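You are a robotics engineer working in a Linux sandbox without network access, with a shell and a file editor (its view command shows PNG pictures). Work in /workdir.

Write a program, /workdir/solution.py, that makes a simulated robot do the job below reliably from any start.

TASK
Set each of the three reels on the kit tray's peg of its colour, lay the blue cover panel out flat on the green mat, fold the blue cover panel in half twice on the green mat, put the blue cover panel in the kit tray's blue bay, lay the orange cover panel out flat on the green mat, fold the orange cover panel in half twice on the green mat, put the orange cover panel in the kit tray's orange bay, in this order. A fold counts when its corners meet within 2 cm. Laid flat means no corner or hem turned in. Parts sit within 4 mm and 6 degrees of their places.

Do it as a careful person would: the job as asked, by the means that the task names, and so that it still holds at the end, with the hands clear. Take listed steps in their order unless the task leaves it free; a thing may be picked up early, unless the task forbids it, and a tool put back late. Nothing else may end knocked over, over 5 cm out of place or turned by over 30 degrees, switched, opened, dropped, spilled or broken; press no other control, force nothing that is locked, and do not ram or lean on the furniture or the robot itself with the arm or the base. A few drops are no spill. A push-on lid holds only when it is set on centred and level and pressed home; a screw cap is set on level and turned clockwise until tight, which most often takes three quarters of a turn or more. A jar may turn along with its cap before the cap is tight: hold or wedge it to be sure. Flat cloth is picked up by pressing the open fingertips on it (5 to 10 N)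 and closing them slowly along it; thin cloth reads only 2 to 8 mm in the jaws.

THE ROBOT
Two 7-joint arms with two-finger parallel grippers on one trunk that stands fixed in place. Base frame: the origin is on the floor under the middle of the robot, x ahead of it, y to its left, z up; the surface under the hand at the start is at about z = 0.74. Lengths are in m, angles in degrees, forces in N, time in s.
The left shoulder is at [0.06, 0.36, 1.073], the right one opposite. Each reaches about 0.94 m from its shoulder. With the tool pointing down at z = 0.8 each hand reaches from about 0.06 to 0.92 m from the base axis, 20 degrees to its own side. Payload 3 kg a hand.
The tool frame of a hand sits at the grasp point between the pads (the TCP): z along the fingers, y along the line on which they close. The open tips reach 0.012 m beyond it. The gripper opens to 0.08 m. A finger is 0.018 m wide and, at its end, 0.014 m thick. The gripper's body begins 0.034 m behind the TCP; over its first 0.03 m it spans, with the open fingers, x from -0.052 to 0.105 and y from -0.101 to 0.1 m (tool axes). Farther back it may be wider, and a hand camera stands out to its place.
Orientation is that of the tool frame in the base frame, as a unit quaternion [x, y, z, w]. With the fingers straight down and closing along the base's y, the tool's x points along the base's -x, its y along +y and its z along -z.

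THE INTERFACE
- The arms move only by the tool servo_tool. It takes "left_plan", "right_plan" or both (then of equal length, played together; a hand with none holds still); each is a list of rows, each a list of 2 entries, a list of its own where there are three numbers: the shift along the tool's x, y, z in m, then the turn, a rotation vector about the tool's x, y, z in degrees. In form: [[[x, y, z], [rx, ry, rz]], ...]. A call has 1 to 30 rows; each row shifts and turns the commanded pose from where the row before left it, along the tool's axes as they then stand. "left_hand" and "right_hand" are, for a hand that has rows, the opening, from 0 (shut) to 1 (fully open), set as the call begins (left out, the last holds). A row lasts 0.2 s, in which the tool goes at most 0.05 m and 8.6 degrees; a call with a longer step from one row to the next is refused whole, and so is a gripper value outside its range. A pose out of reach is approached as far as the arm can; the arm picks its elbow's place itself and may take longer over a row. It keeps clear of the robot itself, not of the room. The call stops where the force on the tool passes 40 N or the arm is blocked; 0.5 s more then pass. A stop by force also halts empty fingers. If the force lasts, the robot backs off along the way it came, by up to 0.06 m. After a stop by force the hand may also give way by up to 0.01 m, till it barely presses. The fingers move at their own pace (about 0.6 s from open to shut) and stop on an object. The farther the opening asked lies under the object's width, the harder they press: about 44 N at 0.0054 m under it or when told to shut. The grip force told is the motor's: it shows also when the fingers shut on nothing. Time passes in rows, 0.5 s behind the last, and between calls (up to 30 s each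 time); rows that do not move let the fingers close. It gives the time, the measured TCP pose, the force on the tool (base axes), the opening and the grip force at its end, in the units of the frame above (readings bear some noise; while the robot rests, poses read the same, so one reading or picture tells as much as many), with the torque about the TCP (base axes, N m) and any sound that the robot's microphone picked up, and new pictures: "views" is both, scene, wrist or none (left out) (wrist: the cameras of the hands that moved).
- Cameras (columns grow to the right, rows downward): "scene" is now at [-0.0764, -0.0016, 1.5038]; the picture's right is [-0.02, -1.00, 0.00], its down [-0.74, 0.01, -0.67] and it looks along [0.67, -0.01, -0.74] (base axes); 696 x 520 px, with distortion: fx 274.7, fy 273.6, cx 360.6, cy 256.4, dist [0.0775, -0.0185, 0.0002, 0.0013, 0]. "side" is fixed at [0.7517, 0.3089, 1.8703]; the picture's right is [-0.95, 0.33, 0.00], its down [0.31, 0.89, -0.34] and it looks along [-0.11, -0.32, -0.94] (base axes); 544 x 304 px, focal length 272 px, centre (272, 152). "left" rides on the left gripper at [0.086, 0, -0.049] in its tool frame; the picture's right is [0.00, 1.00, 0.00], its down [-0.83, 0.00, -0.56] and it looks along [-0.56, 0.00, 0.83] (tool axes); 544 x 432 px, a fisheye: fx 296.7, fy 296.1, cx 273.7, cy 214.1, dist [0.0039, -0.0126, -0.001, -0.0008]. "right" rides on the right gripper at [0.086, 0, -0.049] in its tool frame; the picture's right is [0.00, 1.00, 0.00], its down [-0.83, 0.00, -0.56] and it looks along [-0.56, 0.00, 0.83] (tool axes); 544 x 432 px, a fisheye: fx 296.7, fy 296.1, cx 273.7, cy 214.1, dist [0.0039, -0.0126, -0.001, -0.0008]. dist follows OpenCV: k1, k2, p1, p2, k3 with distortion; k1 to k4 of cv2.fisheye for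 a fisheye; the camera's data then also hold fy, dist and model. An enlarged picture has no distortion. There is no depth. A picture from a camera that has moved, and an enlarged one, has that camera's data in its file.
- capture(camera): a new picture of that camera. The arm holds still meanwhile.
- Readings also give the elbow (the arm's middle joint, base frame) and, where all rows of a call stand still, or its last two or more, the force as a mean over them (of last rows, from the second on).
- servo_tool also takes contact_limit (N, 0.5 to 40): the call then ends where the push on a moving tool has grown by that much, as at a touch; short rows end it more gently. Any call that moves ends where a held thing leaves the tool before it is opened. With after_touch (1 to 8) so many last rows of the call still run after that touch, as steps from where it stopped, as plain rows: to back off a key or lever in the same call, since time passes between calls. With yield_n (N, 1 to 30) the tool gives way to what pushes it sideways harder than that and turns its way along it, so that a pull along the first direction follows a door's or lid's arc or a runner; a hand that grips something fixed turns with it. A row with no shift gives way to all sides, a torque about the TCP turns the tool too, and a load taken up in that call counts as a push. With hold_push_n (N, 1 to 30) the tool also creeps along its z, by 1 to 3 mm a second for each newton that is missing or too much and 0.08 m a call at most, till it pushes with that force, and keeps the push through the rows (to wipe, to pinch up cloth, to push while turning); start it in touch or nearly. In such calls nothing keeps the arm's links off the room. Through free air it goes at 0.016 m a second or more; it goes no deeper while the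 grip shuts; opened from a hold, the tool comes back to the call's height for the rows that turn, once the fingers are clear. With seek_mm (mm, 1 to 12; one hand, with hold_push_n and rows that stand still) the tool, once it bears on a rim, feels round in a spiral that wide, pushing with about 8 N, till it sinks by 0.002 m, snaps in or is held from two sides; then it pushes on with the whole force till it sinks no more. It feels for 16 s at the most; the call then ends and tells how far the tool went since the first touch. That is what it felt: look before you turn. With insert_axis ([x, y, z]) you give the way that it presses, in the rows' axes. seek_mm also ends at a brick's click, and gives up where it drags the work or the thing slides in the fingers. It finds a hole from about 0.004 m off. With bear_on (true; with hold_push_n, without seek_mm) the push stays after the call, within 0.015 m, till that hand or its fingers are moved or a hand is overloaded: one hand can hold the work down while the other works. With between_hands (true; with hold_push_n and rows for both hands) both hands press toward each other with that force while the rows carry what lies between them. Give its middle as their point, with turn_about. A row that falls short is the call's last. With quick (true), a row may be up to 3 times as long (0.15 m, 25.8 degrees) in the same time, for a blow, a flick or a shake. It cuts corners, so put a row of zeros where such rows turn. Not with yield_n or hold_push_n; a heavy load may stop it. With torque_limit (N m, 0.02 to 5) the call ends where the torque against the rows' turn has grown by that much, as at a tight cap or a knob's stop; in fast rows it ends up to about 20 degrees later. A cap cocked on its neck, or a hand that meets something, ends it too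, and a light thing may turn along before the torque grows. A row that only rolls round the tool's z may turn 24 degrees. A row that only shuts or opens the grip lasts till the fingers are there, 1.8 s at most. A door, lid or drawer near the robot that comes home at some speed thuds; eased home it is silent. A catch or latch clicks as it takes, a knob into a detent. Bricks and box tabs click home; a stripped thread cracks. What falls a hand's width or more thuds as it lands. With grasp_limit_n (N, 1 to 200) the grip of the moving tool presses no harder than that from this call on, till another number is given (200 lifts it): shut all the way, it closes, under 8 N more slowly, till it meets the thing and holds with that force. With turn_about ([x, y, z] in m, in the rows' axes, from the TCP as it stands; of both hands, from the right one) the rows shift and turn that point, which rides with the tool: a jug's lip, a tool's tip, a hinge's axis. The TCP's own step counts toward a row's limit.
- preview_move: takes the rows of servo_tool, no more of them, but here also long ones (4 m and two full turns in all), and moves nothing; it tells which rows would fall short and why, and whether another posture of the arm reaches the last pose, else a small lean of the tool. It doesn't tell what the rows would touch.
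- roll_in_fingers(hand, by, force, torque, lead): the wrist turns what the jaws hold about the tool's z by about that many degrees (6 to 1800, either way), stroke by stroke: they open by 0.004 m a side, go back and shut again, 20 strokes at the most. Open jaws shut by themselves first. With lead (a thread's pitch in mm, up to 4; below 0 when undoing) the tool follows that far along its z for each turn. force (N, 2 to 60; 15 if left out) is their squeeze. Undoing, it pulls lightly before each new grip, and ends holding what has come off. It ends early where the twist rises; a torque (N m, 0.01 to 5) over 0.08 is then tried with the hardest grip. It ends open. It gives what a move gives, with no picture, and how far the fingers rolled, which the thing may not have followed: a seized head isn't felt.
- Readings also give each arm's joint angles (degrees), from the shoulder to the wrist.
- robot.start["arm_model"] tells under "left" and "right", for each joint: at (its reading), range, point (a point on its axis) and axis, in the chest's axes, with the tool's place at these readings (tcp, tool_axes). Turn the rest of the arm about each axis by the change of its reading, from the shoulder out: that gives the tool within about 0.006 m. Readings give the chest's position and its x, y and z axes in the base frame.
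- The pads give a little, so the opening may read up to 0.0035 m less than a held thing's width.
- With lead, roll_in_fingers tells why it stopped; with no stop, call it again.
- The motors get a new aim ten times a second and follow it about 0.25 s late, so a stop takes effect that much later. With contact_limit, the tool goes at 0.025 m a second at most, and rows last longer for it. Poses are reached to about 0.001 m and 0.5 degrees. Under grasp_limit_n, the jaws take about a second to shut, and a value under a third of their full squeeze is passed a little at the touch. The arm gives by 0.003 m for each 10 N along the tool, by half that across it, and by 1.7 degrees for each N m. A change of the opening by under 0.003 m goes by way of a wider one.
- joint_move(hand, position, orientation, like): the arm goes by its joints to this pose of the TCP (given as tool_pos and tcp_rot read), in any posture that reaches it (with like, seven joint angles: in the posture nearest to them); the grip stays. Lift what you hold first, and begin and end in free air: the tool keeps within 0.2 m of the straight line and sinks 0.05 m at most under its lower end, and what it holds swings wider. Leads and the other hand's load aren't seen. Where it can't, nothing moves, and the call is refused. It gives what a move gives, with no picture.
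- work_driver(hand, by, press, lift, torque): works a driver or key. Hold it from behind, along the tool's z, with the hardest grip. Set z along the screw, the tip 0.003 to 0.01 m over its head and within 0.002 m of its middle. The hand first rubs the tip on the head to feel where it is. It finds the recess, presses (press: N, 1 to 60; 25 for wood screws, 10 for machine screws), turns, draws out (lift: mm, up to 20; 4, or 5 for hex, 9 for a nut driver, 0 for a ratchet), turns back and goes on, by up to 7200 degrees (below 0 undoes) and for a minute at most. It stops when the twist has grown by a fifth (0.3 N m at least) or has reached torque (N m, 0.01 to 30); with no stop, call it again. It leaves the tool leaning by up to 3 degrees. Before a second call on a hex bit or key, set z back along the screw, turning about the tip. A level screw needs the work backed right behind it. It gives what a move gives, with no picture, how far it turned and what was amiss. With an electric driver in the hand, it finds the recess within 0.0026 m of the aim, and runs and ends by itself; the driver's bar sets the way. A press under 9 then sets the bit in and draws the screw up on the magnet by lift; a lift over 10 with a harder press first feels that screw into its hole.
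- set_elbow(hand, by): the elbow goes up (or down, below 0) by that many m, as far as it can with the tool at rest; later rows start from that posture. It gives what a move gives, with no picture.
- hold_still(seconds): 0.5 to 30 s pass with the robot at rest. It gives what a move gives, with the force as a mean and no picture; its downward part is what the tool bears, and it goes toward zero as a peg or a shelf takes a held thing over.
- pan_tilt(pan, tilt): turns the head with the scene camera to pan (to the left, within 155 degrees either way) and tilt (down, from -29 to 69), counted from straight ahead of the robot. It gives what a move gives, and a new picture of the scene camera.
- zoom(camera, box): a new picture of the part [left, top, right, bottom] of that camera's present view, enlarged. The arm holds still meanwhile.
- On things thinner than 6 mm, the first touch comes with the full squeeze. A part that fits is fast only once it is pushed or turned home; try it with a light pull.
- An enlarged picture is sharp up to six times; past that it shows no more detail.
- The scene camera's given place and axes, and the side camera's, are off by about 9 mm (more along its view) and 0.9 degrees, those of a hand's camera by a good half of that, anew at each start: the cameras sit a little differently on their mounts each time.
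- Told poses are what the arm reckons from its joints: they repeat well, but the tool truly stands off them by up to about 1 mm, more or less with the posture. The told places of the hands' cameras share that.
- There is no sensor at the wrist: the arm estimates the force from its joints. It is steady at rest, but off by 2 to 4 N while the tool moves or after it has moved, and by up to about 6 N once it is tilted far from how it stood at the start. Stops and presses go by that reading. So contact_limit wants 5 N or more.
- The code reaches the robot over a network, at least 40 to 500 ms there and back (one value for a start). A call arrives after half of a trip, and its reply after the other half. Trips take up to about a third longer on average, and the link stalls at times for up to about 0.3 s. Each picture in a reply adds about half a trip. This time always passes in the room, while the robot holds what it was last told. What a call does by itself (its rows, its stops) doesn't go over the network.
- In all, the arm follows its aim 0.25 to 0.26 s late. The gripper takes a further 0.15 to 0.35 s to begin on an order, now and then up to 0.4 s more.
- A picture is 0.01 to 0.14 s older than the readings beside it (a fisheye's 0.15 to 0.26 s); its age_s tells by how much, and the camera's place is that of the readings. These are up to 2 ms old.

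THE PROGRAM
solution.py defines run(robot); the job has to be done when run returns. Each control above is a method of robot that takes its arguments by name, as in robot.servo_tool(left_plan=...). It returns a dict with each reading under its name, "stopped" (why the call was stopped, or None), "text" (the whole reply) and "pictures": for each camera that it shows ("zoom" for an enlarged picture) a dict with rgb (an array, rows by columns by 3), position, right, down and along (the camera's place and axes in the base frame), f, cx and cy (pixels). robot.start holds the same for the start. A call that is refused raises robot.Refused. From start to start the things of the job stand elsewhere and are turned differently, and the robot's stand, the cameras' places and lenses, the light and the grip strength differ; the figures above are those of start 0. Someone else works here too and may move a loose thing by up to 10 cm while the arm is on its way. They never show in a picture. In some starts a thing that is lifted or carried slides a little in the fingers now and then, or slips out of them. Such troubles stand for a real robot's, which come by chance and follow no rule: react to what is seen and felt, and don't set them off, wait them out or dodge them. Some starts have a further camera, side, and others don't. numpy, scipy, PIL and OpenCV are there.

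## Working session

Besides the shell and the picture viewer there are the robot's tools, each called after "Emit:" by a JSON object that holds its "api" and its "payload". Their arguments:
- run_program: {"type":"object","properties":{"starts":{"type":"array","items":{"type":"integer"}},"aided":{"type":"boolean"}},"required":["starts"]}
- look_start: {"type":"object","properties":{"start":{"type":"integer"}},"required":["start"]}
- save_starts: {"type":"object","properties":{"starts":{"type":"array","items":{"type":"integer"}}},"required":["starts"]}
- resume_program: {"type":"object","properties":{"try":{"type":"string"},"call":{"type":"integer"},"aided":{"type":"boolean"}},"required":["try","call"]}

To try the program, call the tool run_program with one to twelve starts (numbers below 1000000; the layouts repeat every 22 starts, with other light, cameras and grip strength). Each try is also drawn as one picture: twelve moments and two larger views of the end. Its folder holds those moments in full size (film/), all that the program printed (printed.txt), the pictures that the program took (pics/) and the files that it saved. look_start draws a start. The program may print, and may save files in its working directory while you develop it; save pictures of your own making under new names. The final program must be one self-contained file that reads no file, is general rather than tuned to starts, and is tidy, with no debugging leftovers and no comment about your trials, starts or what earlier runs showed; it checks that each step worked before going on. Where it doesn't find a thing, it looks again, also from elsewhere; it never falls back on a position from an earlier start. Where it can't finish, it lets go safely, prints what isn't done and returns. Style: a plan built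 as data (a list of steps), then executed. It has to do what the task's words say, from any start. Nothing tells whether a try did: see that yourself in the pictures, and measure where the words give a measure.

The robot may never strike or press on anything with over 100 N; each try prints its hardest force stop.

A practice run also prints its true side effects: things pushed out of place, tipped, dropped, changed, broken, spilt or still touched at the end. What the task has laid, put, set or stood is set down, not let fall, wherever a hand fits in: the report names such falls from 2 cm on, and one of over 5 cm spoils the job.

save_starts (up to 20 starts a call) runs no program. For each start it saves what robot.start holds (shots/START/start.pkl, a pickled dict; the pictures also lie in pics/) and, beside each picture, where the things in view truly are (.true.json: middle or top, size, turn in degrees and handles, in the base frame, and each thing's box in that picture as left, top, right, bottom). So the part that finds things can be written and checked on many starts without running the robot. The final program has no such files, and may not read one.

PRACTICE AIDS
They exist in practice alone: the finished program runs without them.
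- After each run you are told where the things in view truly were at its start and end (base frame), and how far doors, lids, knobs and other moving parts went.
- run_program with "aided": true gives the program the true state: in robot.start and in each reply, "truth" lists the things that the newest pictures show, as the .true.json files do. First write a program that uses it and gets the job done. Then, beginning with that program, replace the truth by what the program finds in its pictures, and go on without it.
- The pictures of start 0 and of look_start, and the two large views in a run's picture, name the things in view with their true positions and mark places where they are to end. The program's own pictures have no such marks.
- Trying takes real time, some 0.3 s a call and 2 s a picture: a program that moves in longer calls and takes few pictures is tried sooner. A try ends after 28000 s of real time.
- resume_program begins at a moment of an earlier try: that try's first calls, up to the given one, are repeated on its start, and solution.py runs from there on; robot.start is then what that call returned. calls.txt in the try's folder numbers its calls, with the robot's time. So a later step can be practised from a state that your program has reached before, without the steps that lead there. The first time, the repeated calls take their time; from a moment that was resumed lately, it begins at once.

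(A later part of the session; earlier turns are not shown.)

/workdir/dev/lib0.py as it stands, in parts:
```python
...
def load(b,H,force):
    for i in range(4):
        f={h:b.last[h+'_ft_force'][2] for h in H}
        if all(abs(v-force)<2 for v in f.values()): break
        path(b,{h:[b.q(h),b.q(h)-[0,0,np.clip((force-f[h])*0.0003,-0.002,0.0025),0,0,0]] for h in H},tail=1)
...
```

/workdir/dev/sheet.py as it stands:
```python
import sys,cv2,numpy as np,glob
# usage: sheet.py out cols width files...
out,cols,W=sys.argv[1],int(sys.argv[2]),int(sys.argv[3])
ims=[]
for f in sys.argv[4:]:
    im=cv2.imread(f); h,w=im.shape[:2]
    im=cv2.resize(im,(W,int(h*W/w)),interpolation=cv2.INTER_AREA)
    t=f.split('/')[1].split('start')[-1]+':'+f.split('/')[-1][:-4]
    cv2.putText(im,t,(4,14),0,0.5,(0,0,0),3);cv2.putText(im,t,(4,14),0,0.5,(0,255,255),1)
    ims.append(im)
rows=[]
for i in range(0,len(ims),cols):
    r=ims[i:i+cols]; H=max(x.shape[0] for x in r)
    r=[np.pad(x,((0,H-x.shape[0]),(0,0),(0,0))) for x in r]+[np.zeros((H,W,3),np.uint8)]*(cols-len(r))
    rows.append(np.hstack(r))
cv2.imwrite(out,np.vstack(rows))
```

View /workdir/dev/s.png

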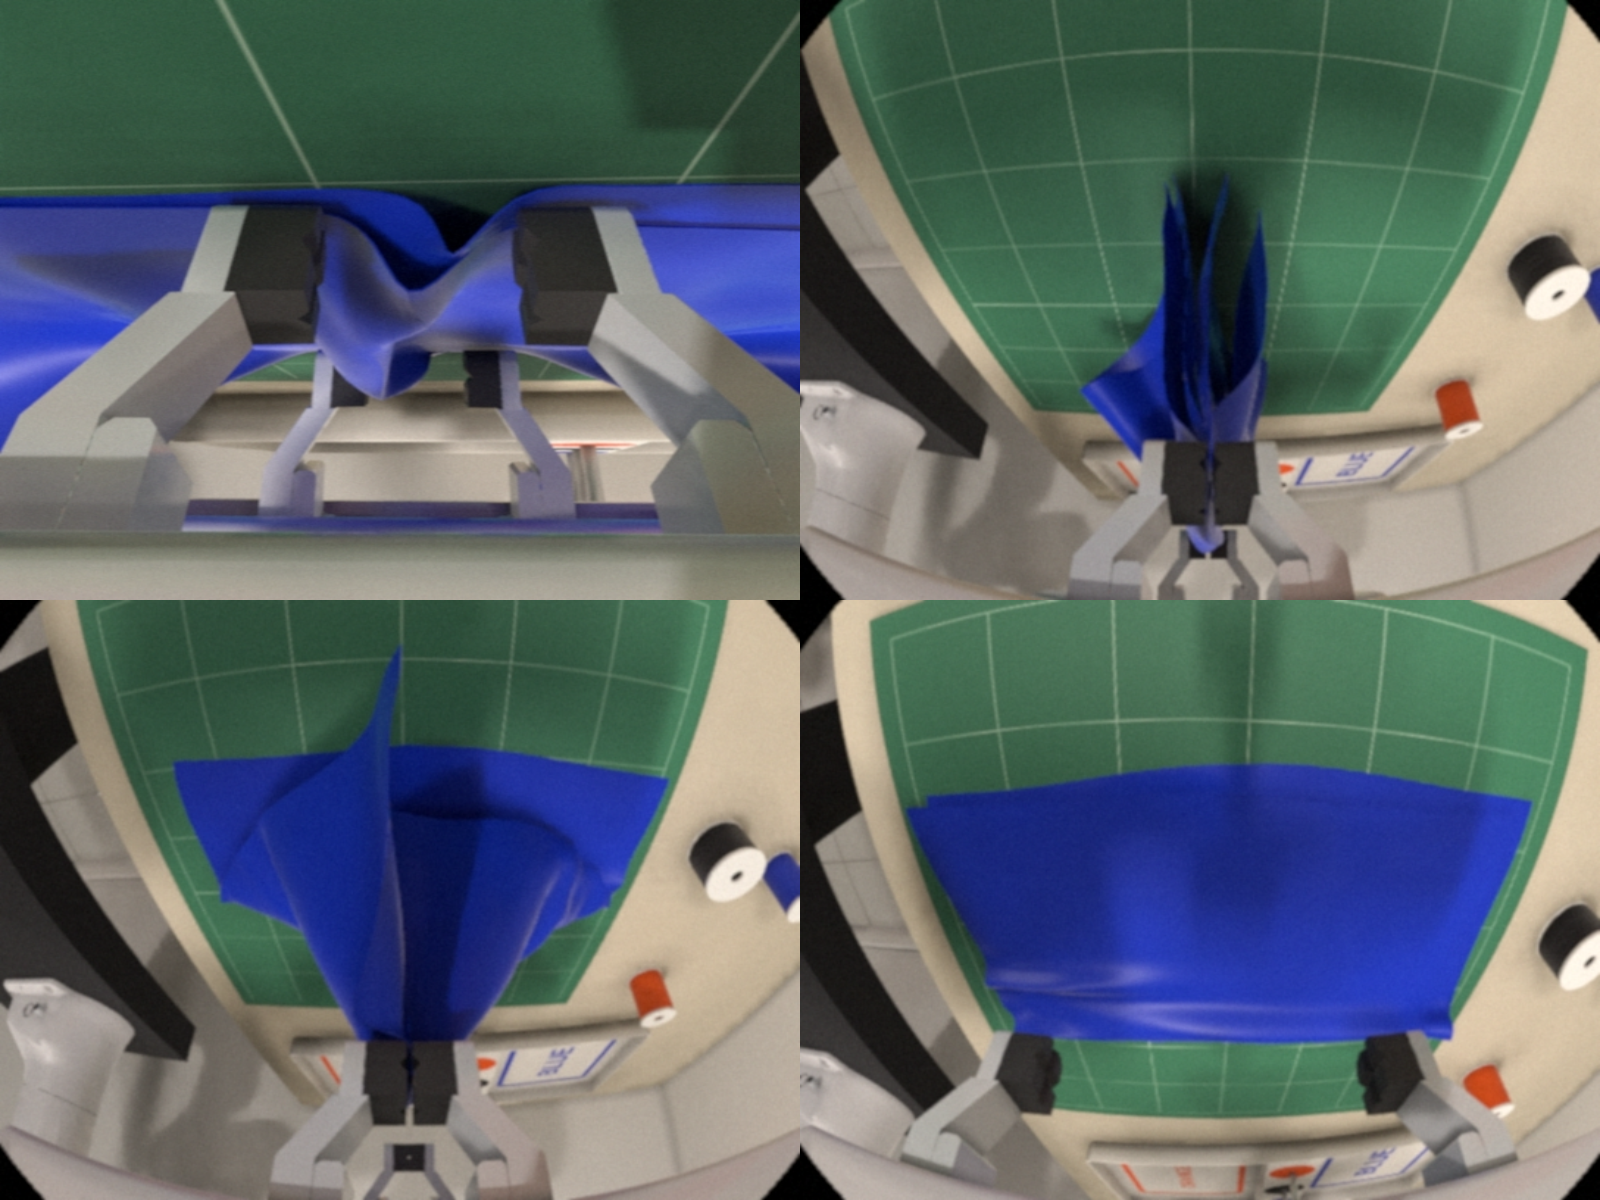

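```bash
cd /workdir && for r in 032 034 035 037 040 041 042; do echo "== $r"; for d in runs/${r}_*; do echo "$(basename $d | cut -d_ -f2) $(grep -h -m1 PINCH $d/printed.txt | awk '{print $4}') $(grep -h -m1 -i -E '^(H|fold1|F1|half)' $d/printed.txt | cut -c1-150)"; done; done; head -c 1500 runs/042_start106/printed.txt
```

```text
== 032
start106 1.7:5:6.8/2.0:5:6.6 held[35] b 355,4,3 363,-5,2 645,-18,2 636,-19,3 top 23 open 0.48 d 12 282 9 281 290 273
start128 2.1:8:6.7/2.1:7:6.5 held[35] b 344,-11,2 359,-13,2 641,-13,2 626,-16,5 top 26 open 0.48 d 15 282 15 282 297 267
start18 1.9:8:6.9/1.9:7:6.2 held[36] b 354,5,2 363,-4,2 645,-17,2 635,-18,6 top 22 open 0.49 d 12 282 10 281 291 272
start40 1.8:1:6.6/1.9:3:6.3! held[36] b 352,1,3 363,-6,2 645,-17,2 634,-16,5 top 24 open 0.49 d 13 282 11 282 293 271
start62 1.9:6:6.8/1.9:7:6.1 held[36] b 352,4,2 359,-7,2 641,-15,2 633,-17,6 top 22 open 0.49 d 13 282 9 281 289 274
start84 1.8:6:6.4/2.1:8:7.2 held[35] b 353,4,3 363,-4,2 645,-16,2 634,-20,6 top 21 open 0.5 d 12 282 12 282 292 271
== 034
start106 1.7:8:6.6/1.7:7:6.6 fold1 t91[39] b 345,2,3 352,-4,2 633,0,2 626,-2,8 top 16 open 0.52 d 9 281 9 281 288 274
start128 1.8:8:6.5/1.8:7:6.4 fold1 t74[38] b 343,1,5 352,-2,2 633,-2,5 626,-1,7 top 16 open 0.52 d 9 281 7 283 290 274
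start18 1.6:8:6.9/1.9:6:6.7 fold1 t74[38] b 345,3,3 353,-2,3 634,-1,2 627,-2,4 top 15 open 0.52 d 9 281 7 282 289 274
start40 1.8:7:6.6/1.8:8:6.5 fold1 t76[39] b 345,2,6 353,-2,2 635,-1,2 627,-1,4 top 15 open 0.52 d 9 282 8 282 290 274
start62 1.9:6:6.8/1.9:5:6.1 fold1 t74[39] b 345,3,3 350,-6,3 632,1,2 627,0,4 top 15 open 0.52 d 10 282 5 282 287 277
start84 1.8:7:6.5/1.8:8:6.9 fold1 t76[39] b 344,2,3 352,-3,2 634,-1,2 626,-1,4 top 15 open 0.52 d 9 282 8 282 290 274
== 035
start106 1.7:8:6.7/1.8:6:6.6 fold1 t90[39] b 343,-170,2 358,-168,3 640,-160,2 625,-169,2 top 15 open 0.53 d 15 282 17 282 297 267
start128 9.6:8:6.5/1.8:5:6.4 fold1 t73[37] b 336,-154,2 340,-150,3 621,-171,3 618,-166,2 top 20 open 0.52 d 5 281 5 282 285 278
start150 2.0:7:6.4/2.0:5:7.0 fold1 t75[39] b 345,-171,2 358,-170,3 640,-160,3 627,-166,2 top 17 open 0.53 d 13 282 14 282 295 269
start172 1.8:7:6.5/2.0:6:6.9 fold1 t81[39] b 344,-171,2 360,-168,3 641,-159,2 626,-169,2 top 15 open 0.52 d 16 281 18 282 297 266
start18 1.6:8:6.9/1.9:6:6.7 
start40 1.8:8:6.6/1.8:5:6.3 
start62 1.9:6:6.6/1.9:5:6.3 fold1 t70[38] b 343,-171,2 360,-168,3 641,-157,2 625,-168,2 top 15 open 0.52 d 17 281 19 282 298 265
start84 1.8:6:6.4/1.8:7:7.0 fold1 t79[39] b 335,-171,2 361,-170,3 642,-154,2 616,-181,2 top 16 open 0.55 d 26 281 37 281 307 255
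== 037
start106 1.8:7:6.5/2.0:4:6.7 fold1 t89[39] b 345,2,6 353,-2,2 634,-1,2 627,-1,6 top 16 open 0.52 d 9 281 8 282 289 274
start128 1.8:7:6.6/1.8:8:6.5 fold1 t73[38] b 345,3,3 352,-3,2 634,0,2 627,-1,5 top 16 open 0.52 d 9 282 7 282 289 275
start150 2.0:6:6.3/2.0:4:7.0 fold1 t75[39] b 346,3,7 353,-1,4 635,-1,2 628,-1,4 top 16 open 0.52 d 8 282 7 282 289 275
start172 1.8:6:6.5/1.8:6:6.8 fold1 t78[37] b 352,2,4 363,-3,3 645,-16,2 633,-14,3 top 24 open 0.5 d 12 282 12 281 293 270
start18 1.9:6:6.9/1.9:6:6.5 fold1 t75[38] b 345,3,3 351,-5,2 633,-2,2 627,-2,3 top 15 open 0.51 d 10 282 6 282 288 276
start194 1.6:16:6.7/1.8:6:6.9 fold1 t77[38] b 344,1,3 351,-6,2 633,-1,2 626,-2,6 top 16 open 0.51 d 9 282 8 282 289 275
start216 1.9:6:6.2/1.9:3:6.0 fold1 t69[37] b 345,2,3 353,-3,2 634,-1,2 627,-2,4 top 15 open 0.52 d 9 281 7 282 289 274
start238 1.8:6:6.6/1.8:6:6.7 fold1 t73[39] b 346,5,3 353,0,2 635,-2,2 628,-2,5 top 16 open 0.52 d 8 282 7 282 289 275
start260 1.8:7:6.3/1.8:7:6.2 fold1 t84[39] b 343,-1,3 352,-5,2 633,-3,2 625,-2,4 top 14 open 0.52 d 9 281 8 282 290 273
start40 1.8:6:6.5/1.8:4:6.3 fold1 t72[38] b 345,3,3 353,-2,2 635,-1,2 627,-1,5 top 15 open 0.52 d 9 282 8 282 290 274
start62 1.9:6:6.7/1.9:8:6.6 fold1 t73[39] b 348,2,3 361,-4,2 642,-11,2 629,-5,5 top 18 open 0.51 d 14 281 14 281 294 268
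start84 1.8:6:6.4/1.8:7:6.9 fold1 t80[39] b 345,3,4 353,-1,3 633,-1,2 626,-1,5 top 15 open 0.52 d 9 280 7 281 288 273
== 040
start106 2.0:8:6.8/2.0:5:6.6 fold1 t89[40] b 344,72,3 352,68,2 633,70,2 626,69,5 top 16 open 0.52 d 9 281 7 282 289 274
start128 1.8:8:6.8/2.1:9:6.5 fold1 t74[38] b 353,71,4 362,66,3 644,56,2 635,53,5 top 25 open 0.51 d 10 282 9 282 291 273
start150 2.0:6:6.5/2.0:8:6.8 fold1 t82[41] b 354,73,3 364,67,2 645,52,2 635,53,5 top 24 open 0.5 d 11 281 10 281 291 271
start172 2.0:6:6.4/2.2:5:6.6 fold1 t80[38] b 352,72,3 362,66,2 644,54,2 632,58,4 top 25 open 0.5 d 11 282 12 280 292 270
start18 1.6:6:7.0/1.6:7:6.5 fold1 t74[38] b 345,72,3 353,68,2 634,70,2 627,70,4 top 15 open 0.53 d 9 281 7 282 289 274
start194 1.6:6:6.6/1.8:9:7.0 fold1 t79[40] b 345,73,3 352,68,2 633,68,2 627,68,5 top 16 open 0.52 d 8 281 6 282 288 275
start216 3.0:6:6.4/1.6:5:5.9 fold1 t74[39] b 344,72,3 354,68,2 635,67,2 626,68,4 top 15 open 0.52 d 10 281 9 282 291 272
start238 1.8:6:6.4/1.8:8:6.4 fold1 t72[39] b 345,73,3 352,68,2 634,69,2 627,69,4 top 16 open 0.52 d 8 282 7 282 289 275
start260 1.8:5:6.4/1.8:6:6.2 fold1 t90[41] b 344,70,3 352,65,2 633,68,2 626,68,4 top 15 open 0.53 d 9 281 7 282 289 274
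start40 10.0:6:6.5/1.9:5:6.4 fold1 t75[38] b 343,58,3 357,56,2 639,57,2 625,54,7 top 27 open 0.51 d 14 282 15 282 296 268
start62 1.9:6:6.6/1.9:6:6.3 fold1 t77[40] b 353,71,3 363,64,2 645,54,2 634,54,5 top 28 open 0.5 d 12 282 11 281 292 271
start84 1.8:8:6.6/1.8:8:6.9 fold1 t79[39] b 333,55,2 350,65,2 631,68,2 615,67,5 top 16 open 0.53 d 19 281 16 282 298 265
== 041
start106 2.0:7:6.9/8.7:7:6.5 
start128 1.8:8:6.8/1.8:6:6.5 
start150 7.4:7:6.9/2.0:7:7.0 
start172 1.8:7:6.5/1.8:7:6.7 
start18 1.9:6:7.1/1.9:8:6.6 
start194 8.4:6:6.7/1.8:10:6.8 
start216 1.9:6:6.6/2.2:6:5.9 
start238 1.8:9:6.5/1.8:5:6.6 
start260 1.8:5:6.3/1.8:4:6.2 
start40 1.8:6:6.5/1.8:5:6.5 
start62 1.9:5:6.9/1.9:6:6.2 
start84 1.8:5:6.4/1.8:8:7.0 
== 042
start106 1.7:6:6.7/2.0:7:6.6 fold1[41] near -6,8 far -5,0 ang 0.8 top 14
start128 1.8:6:6.6/1.8:7:6.4 fold1[38] near 10,7 far 14,-14 ang 0.0 top 17
start150 2.0:6:6.2/2.0:5:7.0 fold1[38] near -24,-24 far -25,0 ang -2.0 top 15
start172 8.8:6:6.4/2.2:7:6.6 fold1[39] near -19,-9 far -20,3 ang -2.9 top 23
start18 1.9:5:7.1/1.9:4:6.4 fold1[38] near -7,5 far -7,-1 ang 0.2 top 13
start194 1.6:6:6.5/1.6:5:6.9 fold1[38] near -9,3 far -8,-1 ang -0.2 top 13
start216 1.9:6:6.5/1.9:7:5.7 fold1[40] near -6,8 far -6,-1 ang 1.0 top 13
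start238 1.8:6:6.4/1.8:7:6.5 fold1[40] near -7,4 far -7,-0 ang -0.4 top 13
start260 1.8:5:6.3/1.8:3:6.3 fold1[39] near -9,5 far -7,1 ang 0.4 top 12
start40 1.9:7:6.5/1.9:6:6.6 fold1[40] near -20,-11 far -20,-5 ang -2.0 top 26
start62 1.9:7:6.7/1.9:8:6.1 fold1[40] near -12,6 far -13,2 ang -2.2 top 25
start84 1.8:6:6.7/1.8:8:7.0 fold1[39] near -17,-10 far -17,-1 ang 0.6 top 14
variant 4
PINCH 55.0:9:6.6/54.9:7:6.6 2.0:6:6.6/2.0:6:6.6 1.7:6:6.7/2.0:7:6.6 [36]
fold1[41] near -6,8 far -5,0 ang 0.8 top 14
SCOOP 55:8 46:9 36:10 27:7 20:10 7:11! 2:-1! w=2.2 [54]
held[57] @594,48 -29,4,22 -32,-14,8 37,1,0 22,10,3 top 38 MAX 71
fold2[61] @634,48 26,-7,0 -6,-5,9 -2,1,0 -17,10,2 top 38 MAX 46
  pushing[69] @632,48 17,-5,4 -4,-5,8 0,1,0 -15,10,2 top 38 MAX 35
jog[1. 0.][71] @634,48 25,-7,-2 -6,-4,9 -2,1,0 -17,10,2 top 38 MAX 45
  pushing[78] @632,41 24,0,7 -9,-1,26 1,0,0 -15,1,2 top 38 MAX 39
jog[-0.  1.][80] @633,46 26,-5,-2 -7,-3,11 -1,2,0 -18,6,3 top 37 MAX 46
```

```bash
cd /workdir && grep -n "def variant" -A8 dev/lib1.py dev/lib0.py | head -24; grep -h "SHORT\|STOP" runs/046_start10/trace.txt | cut -c1-260; tail -8 runs/046_start10/trace.txt | cut -c1-200; grep -n "def trim" -A16 dev/e15.py; python3 - <<'E'
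import pickle
d=pickle.load(open([__import__('glob').glob('shots/*/start.pkl')][0][0],'rb')); print([k for k in d.keys()])
E
```

```text
dev/lib1.py:79:def variant(robot): return VAR.get(robot.start['left_tool_pos'][0],0)
dev/lib1.py-80-def path(b,ways,tail=0,**kw):
dev/lib1.py-81-    rows={}
dev/lib1.py-82-    for h,w in ways.items():
dev/lib1.py-83-        rows[h]=[]
dev/lib1.py-84-        for a,c in zip(w[:-1],w[1:]):
dev/lib1.py-85-            R=rot(a); rows[h].append([R.inv().apply(c[:3]-a[:3]).tolist(), np.degrees((R.inv()*rot(c)).as_rotvec()).tolist()])
dev/lib1.py-86-        rows[h]+=[[[0,0,0],[0,0,0]]]*tail
dev/lib1.py-87-    return b.upd(b.r.servo_tool(**{h+'_plan':r for h,r in rows.items()},**kw))
--
dev/lib0.py:87:def variant(robot): return VAR.get(robot.start['left_tool_pos'][0],0)
dev/lib0.py-88-def pinch(b, poses, w=0.06, force=8, stages=(0.66,0.33,0), pic=False):
dev/lib0.py-89-    H=list(poses)
dev/lib0.py-90-    up=lambda q,z: np.r_[q[:2],z,q[3:]]
dev/lib0.py-91-    b.move(**{h:[up(q,q[2]+0.05),up(q,q[2]+0.015)] for h,q in poses.items()}, **{h+'_hand':w/0.08 for h in H})
dev/lib0.py-92-    b.move(**{h:[up(q,q[2]+0.001)] for h,q in poses.items()}, step=0.008)
dev/lib0.py-93-    press(b,H,4,force)
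dev/lib0.py-94-    for f in stages: b.still(H,1,hold_push_n=force,**{h+'_hand':f*w/0.08 for h in H})
dev/lib0.py-95-    if min(b.last[h+'_grasp_force'] for h in H)<25: b.still(H,2,**{h+'_hand':0.0 for h in H})
[154 t235 w411] SHORT both proached as far as the arm can: row 7 (row 7: the arm would meet the other arm; short by 0.014 m and 0.0 degrees) right_tool_pos: [0.7044, -0.0762, 0.9115] right_tcp_rot: [0.997, 0.002, -0.072, 0.0] r
[156 t239 w429] STOP recover row 1 (right hand): the force on the tool changed by as much as was a l:-100,5,16 y-1 r0.62 F-1 w1.7 r:124,1,16 y179 r0.71 F1 w2.0
[158 t241 w443] SHORT lift proached as far as the arm can: row 2 (row 2: the arm would meet the other arm; short by 0.02 m and 0.0 degrees) right_tool_pos: [0.7139, -0.0854, 0.7579] right_tcp_rot: [0.998, -0.007, -0.067, 0.0] r
[145 t214 w369] see blue @4,0 yaw -1.1 size 294,349 area 0.990 diag 435,448 | F open 1.0 -135,174,0 -133,-166,0 148,-171,0 142,166,1 top4
[151 t226 w385] press l:-101,4,15 y-1 r0.62 F8 w55.1 r:125,1,15 y179 r0.71 F8 w54.5
[153 t233 w402] pinch l:-101,3,15 y-1 r0.62 F5 w1.7 r:126,1,15 y179 r0.71 F7 w2.0
[154 t235 w411] SHORT both proached as far as the arm can: row 7 (row 7: the arm would meet the other arm; short by 0.014 m and 0.0 degrees) right_tool_pos: [0.7044, -0.0762, 0.9115] right_tcp_rot: [0
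[156 t239 w429] STOP recover row 1 (right hand): the force on the tool changed by as much as was a l:-100,5,16 y-1 r0.62 F-1 w1.7 r:124,1,16 y179 r0.71 F1 w2.0
[158 t241 w443] SHORT lift proached as far as the arm can: row 2 (row 2: the arm would meet the other arm; short by 0.02 m and 0.0 degrees) right_tool_pos: [0.7139, -0.0854, 0.7579] right_tcp_rot: [0.
[160 t244 w454] == fold the blue panel in half twice False
[162 t247 w459] == clear the hands True
15:def trim(b,rec,box,ox=None):
16-    for k in range(2):
17-        a,c,u,n,C=offs(b,'state')
18-        dy=-rec-(a[1]+c[1])/2; dth=-np.degrees((c[1]-a[1])/0.28); dx=0 if ox is None else ox-(a[0]+c[0])/2
19-        if abs(dy)<0.0025 and abs(dth)<1.2 and abs(dx)<0.003: return
20-        p=(C[0]+C[3])/2-n*0.035
21-        print('drag',np.round([dx*1000,dy*1000,dth],1))
22-        b.move(left=[P(p,0.80,ang(u)-90)],left_hand=1.0)
23-        seat(b,{'left':P(p,0.7562,ang(u)-90)},0.08,f=6)
24-        d=u*dx+n*dy; q=b.q('left')
25-        path(b,{'left':[q+np.array([d[0],d[1],0,dth,0,0])*i/4 for i in range(5)]},tail=1)
26-        b.rel(['left'],[0,0,0.1]); b.cap('left')
27-    offs(b,'state')
28-def strip(b,mat,box,PS,line,w,name=BLUE):
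29-    C=corners(b,name); M=C.mean(0); u=unit(C[2]-C[1]); n=np.array([-u[1],u[0]]); a=ang(n)
30-    out=((C[[1,2]]-M)@n).mean(); off=0.009*np.cos(np.radians(PS))-0.012*np.sin(np.radians(PS))
31-    S=M+n*(out+0.0065-line-off); Q=M-n*0.154; c=(S+Q)/2; d=np.linalg.norm(S-Q)/2
['stopped', 'text', 'time_s', 'left_tool_pos', 'left_tcp_rot', 'left_ft_force', 'left_moment', 'left_gripper_width', 'left_grasp_force', 'left_joint angles', 'left_elbow', 'right_tool_pos', 'right_tcp_rot', 'right_ft_force', 'right_moment', 'right_gripper_width', 'right_grasp_force', 'right_joint angles', 'right_elbow', 'chest position', 'chest axes', 'head pan, tilt', 'pictures', 'arm_model']
```

```bash
cd /workdir && rm -f dev/s.png; ls runs/046_start3/film | head -20; python3 dev/sheet.py dev/s.png 2 760 $(ls runs/046_start3/film/* | tail -2) $(ls runs/046_start10/film/* | tail -4 | head -2)
```

```text
00_0s.png
01_2s.png
02_14s.png
03_22s.png
04_34s.png
05_41s.png
06_53s.png
07_59s.png
08_73s.png
09_79s.png
10_93s.png
11_94s.png
```

View /workdir/dev/s.png

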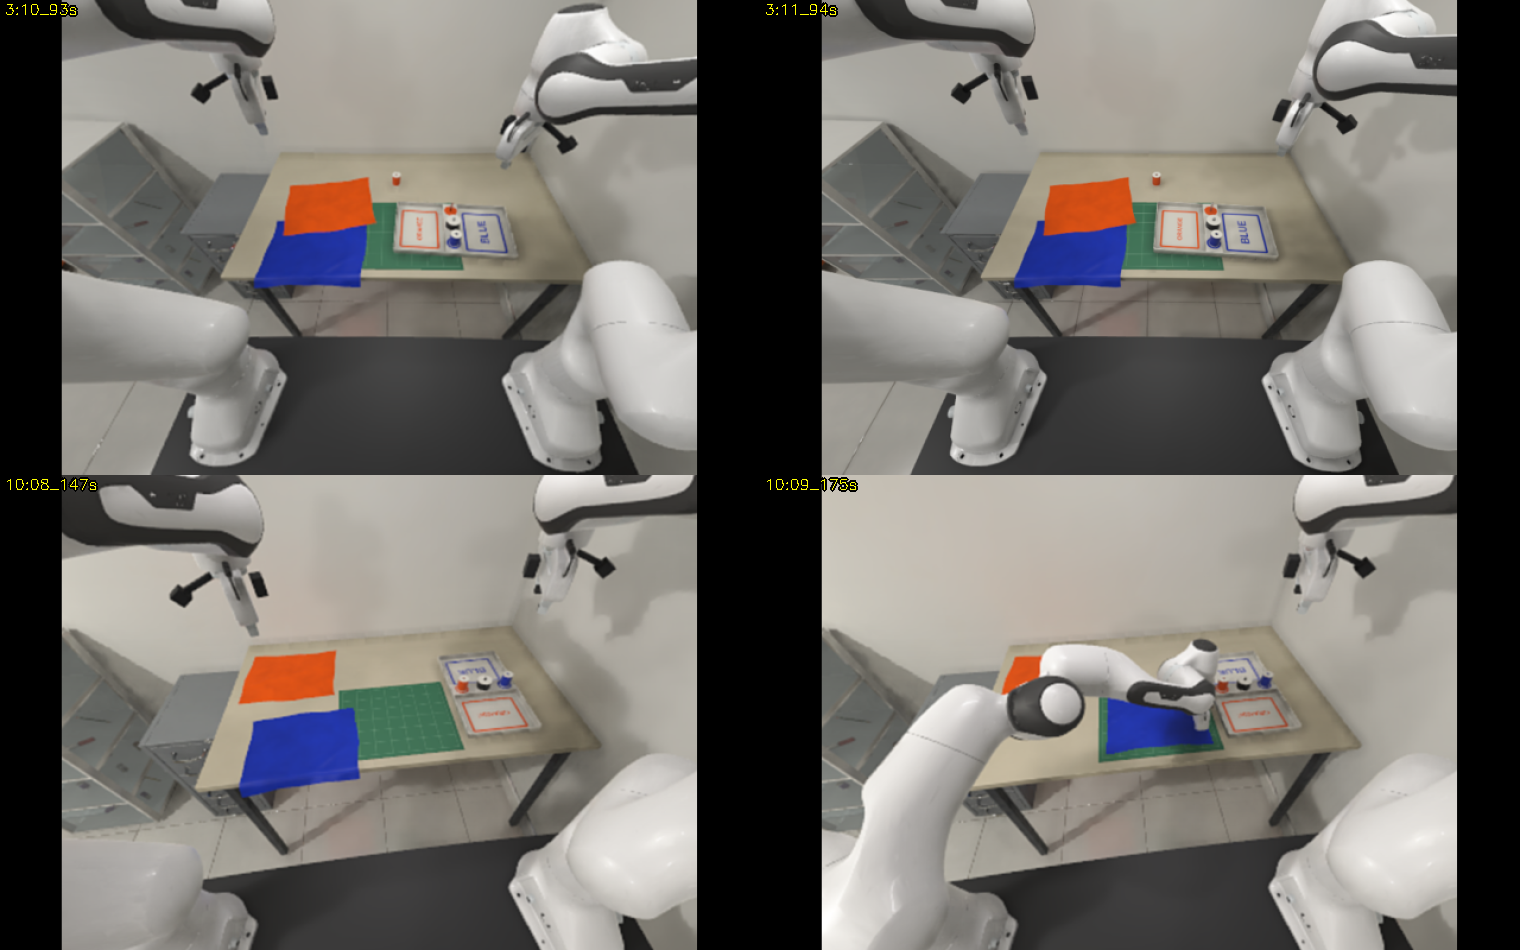

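```bash
cd /workdir && wc -l src/* dev/*.py
```

```text
   210 src/a_base.py
   165 src/b_eyes.py
   143 src/c_find.py
    81 src/d_bench.py
   112 src/e_reels.py
    83 src/f_tray.py
   211 src/g_cloth.py
    35 src/z_plan.py
    34 dev/cam.py
    73 dev/d1.py
    10 dev/d2.py
     9 dev/data.py
    25 dev/e1.py
    50 dev/e10.py
    49 dev/e11.py
    11 dev/e12.py
    17 dev/e13.py
    43 dev/e14.py
    47 dev/e15.py
    55 dev/e16.py
    18 dev/e2.py
     8 dev/e3.py
    17 dev/e4.py
     5 dev/e5.py
    17 dev/e6.py
    28 dev/e7.py
    45 dev/e8.py
    24 dev/e9.py
    59 dev/hook.py
   293 dev/lib0.py
   280 dev/lib1.py
    10 dev/mont.py
     2 dev/quick.py
    16 dev/sheet.py
     3 dev/sol.py
    12 dev/summ.py
    14 dev/t1.py
    15 dev/t2.py
    22 dev/t3.py
    11 dev/t4.py
    13 dev/tab.py
  2375 total
```

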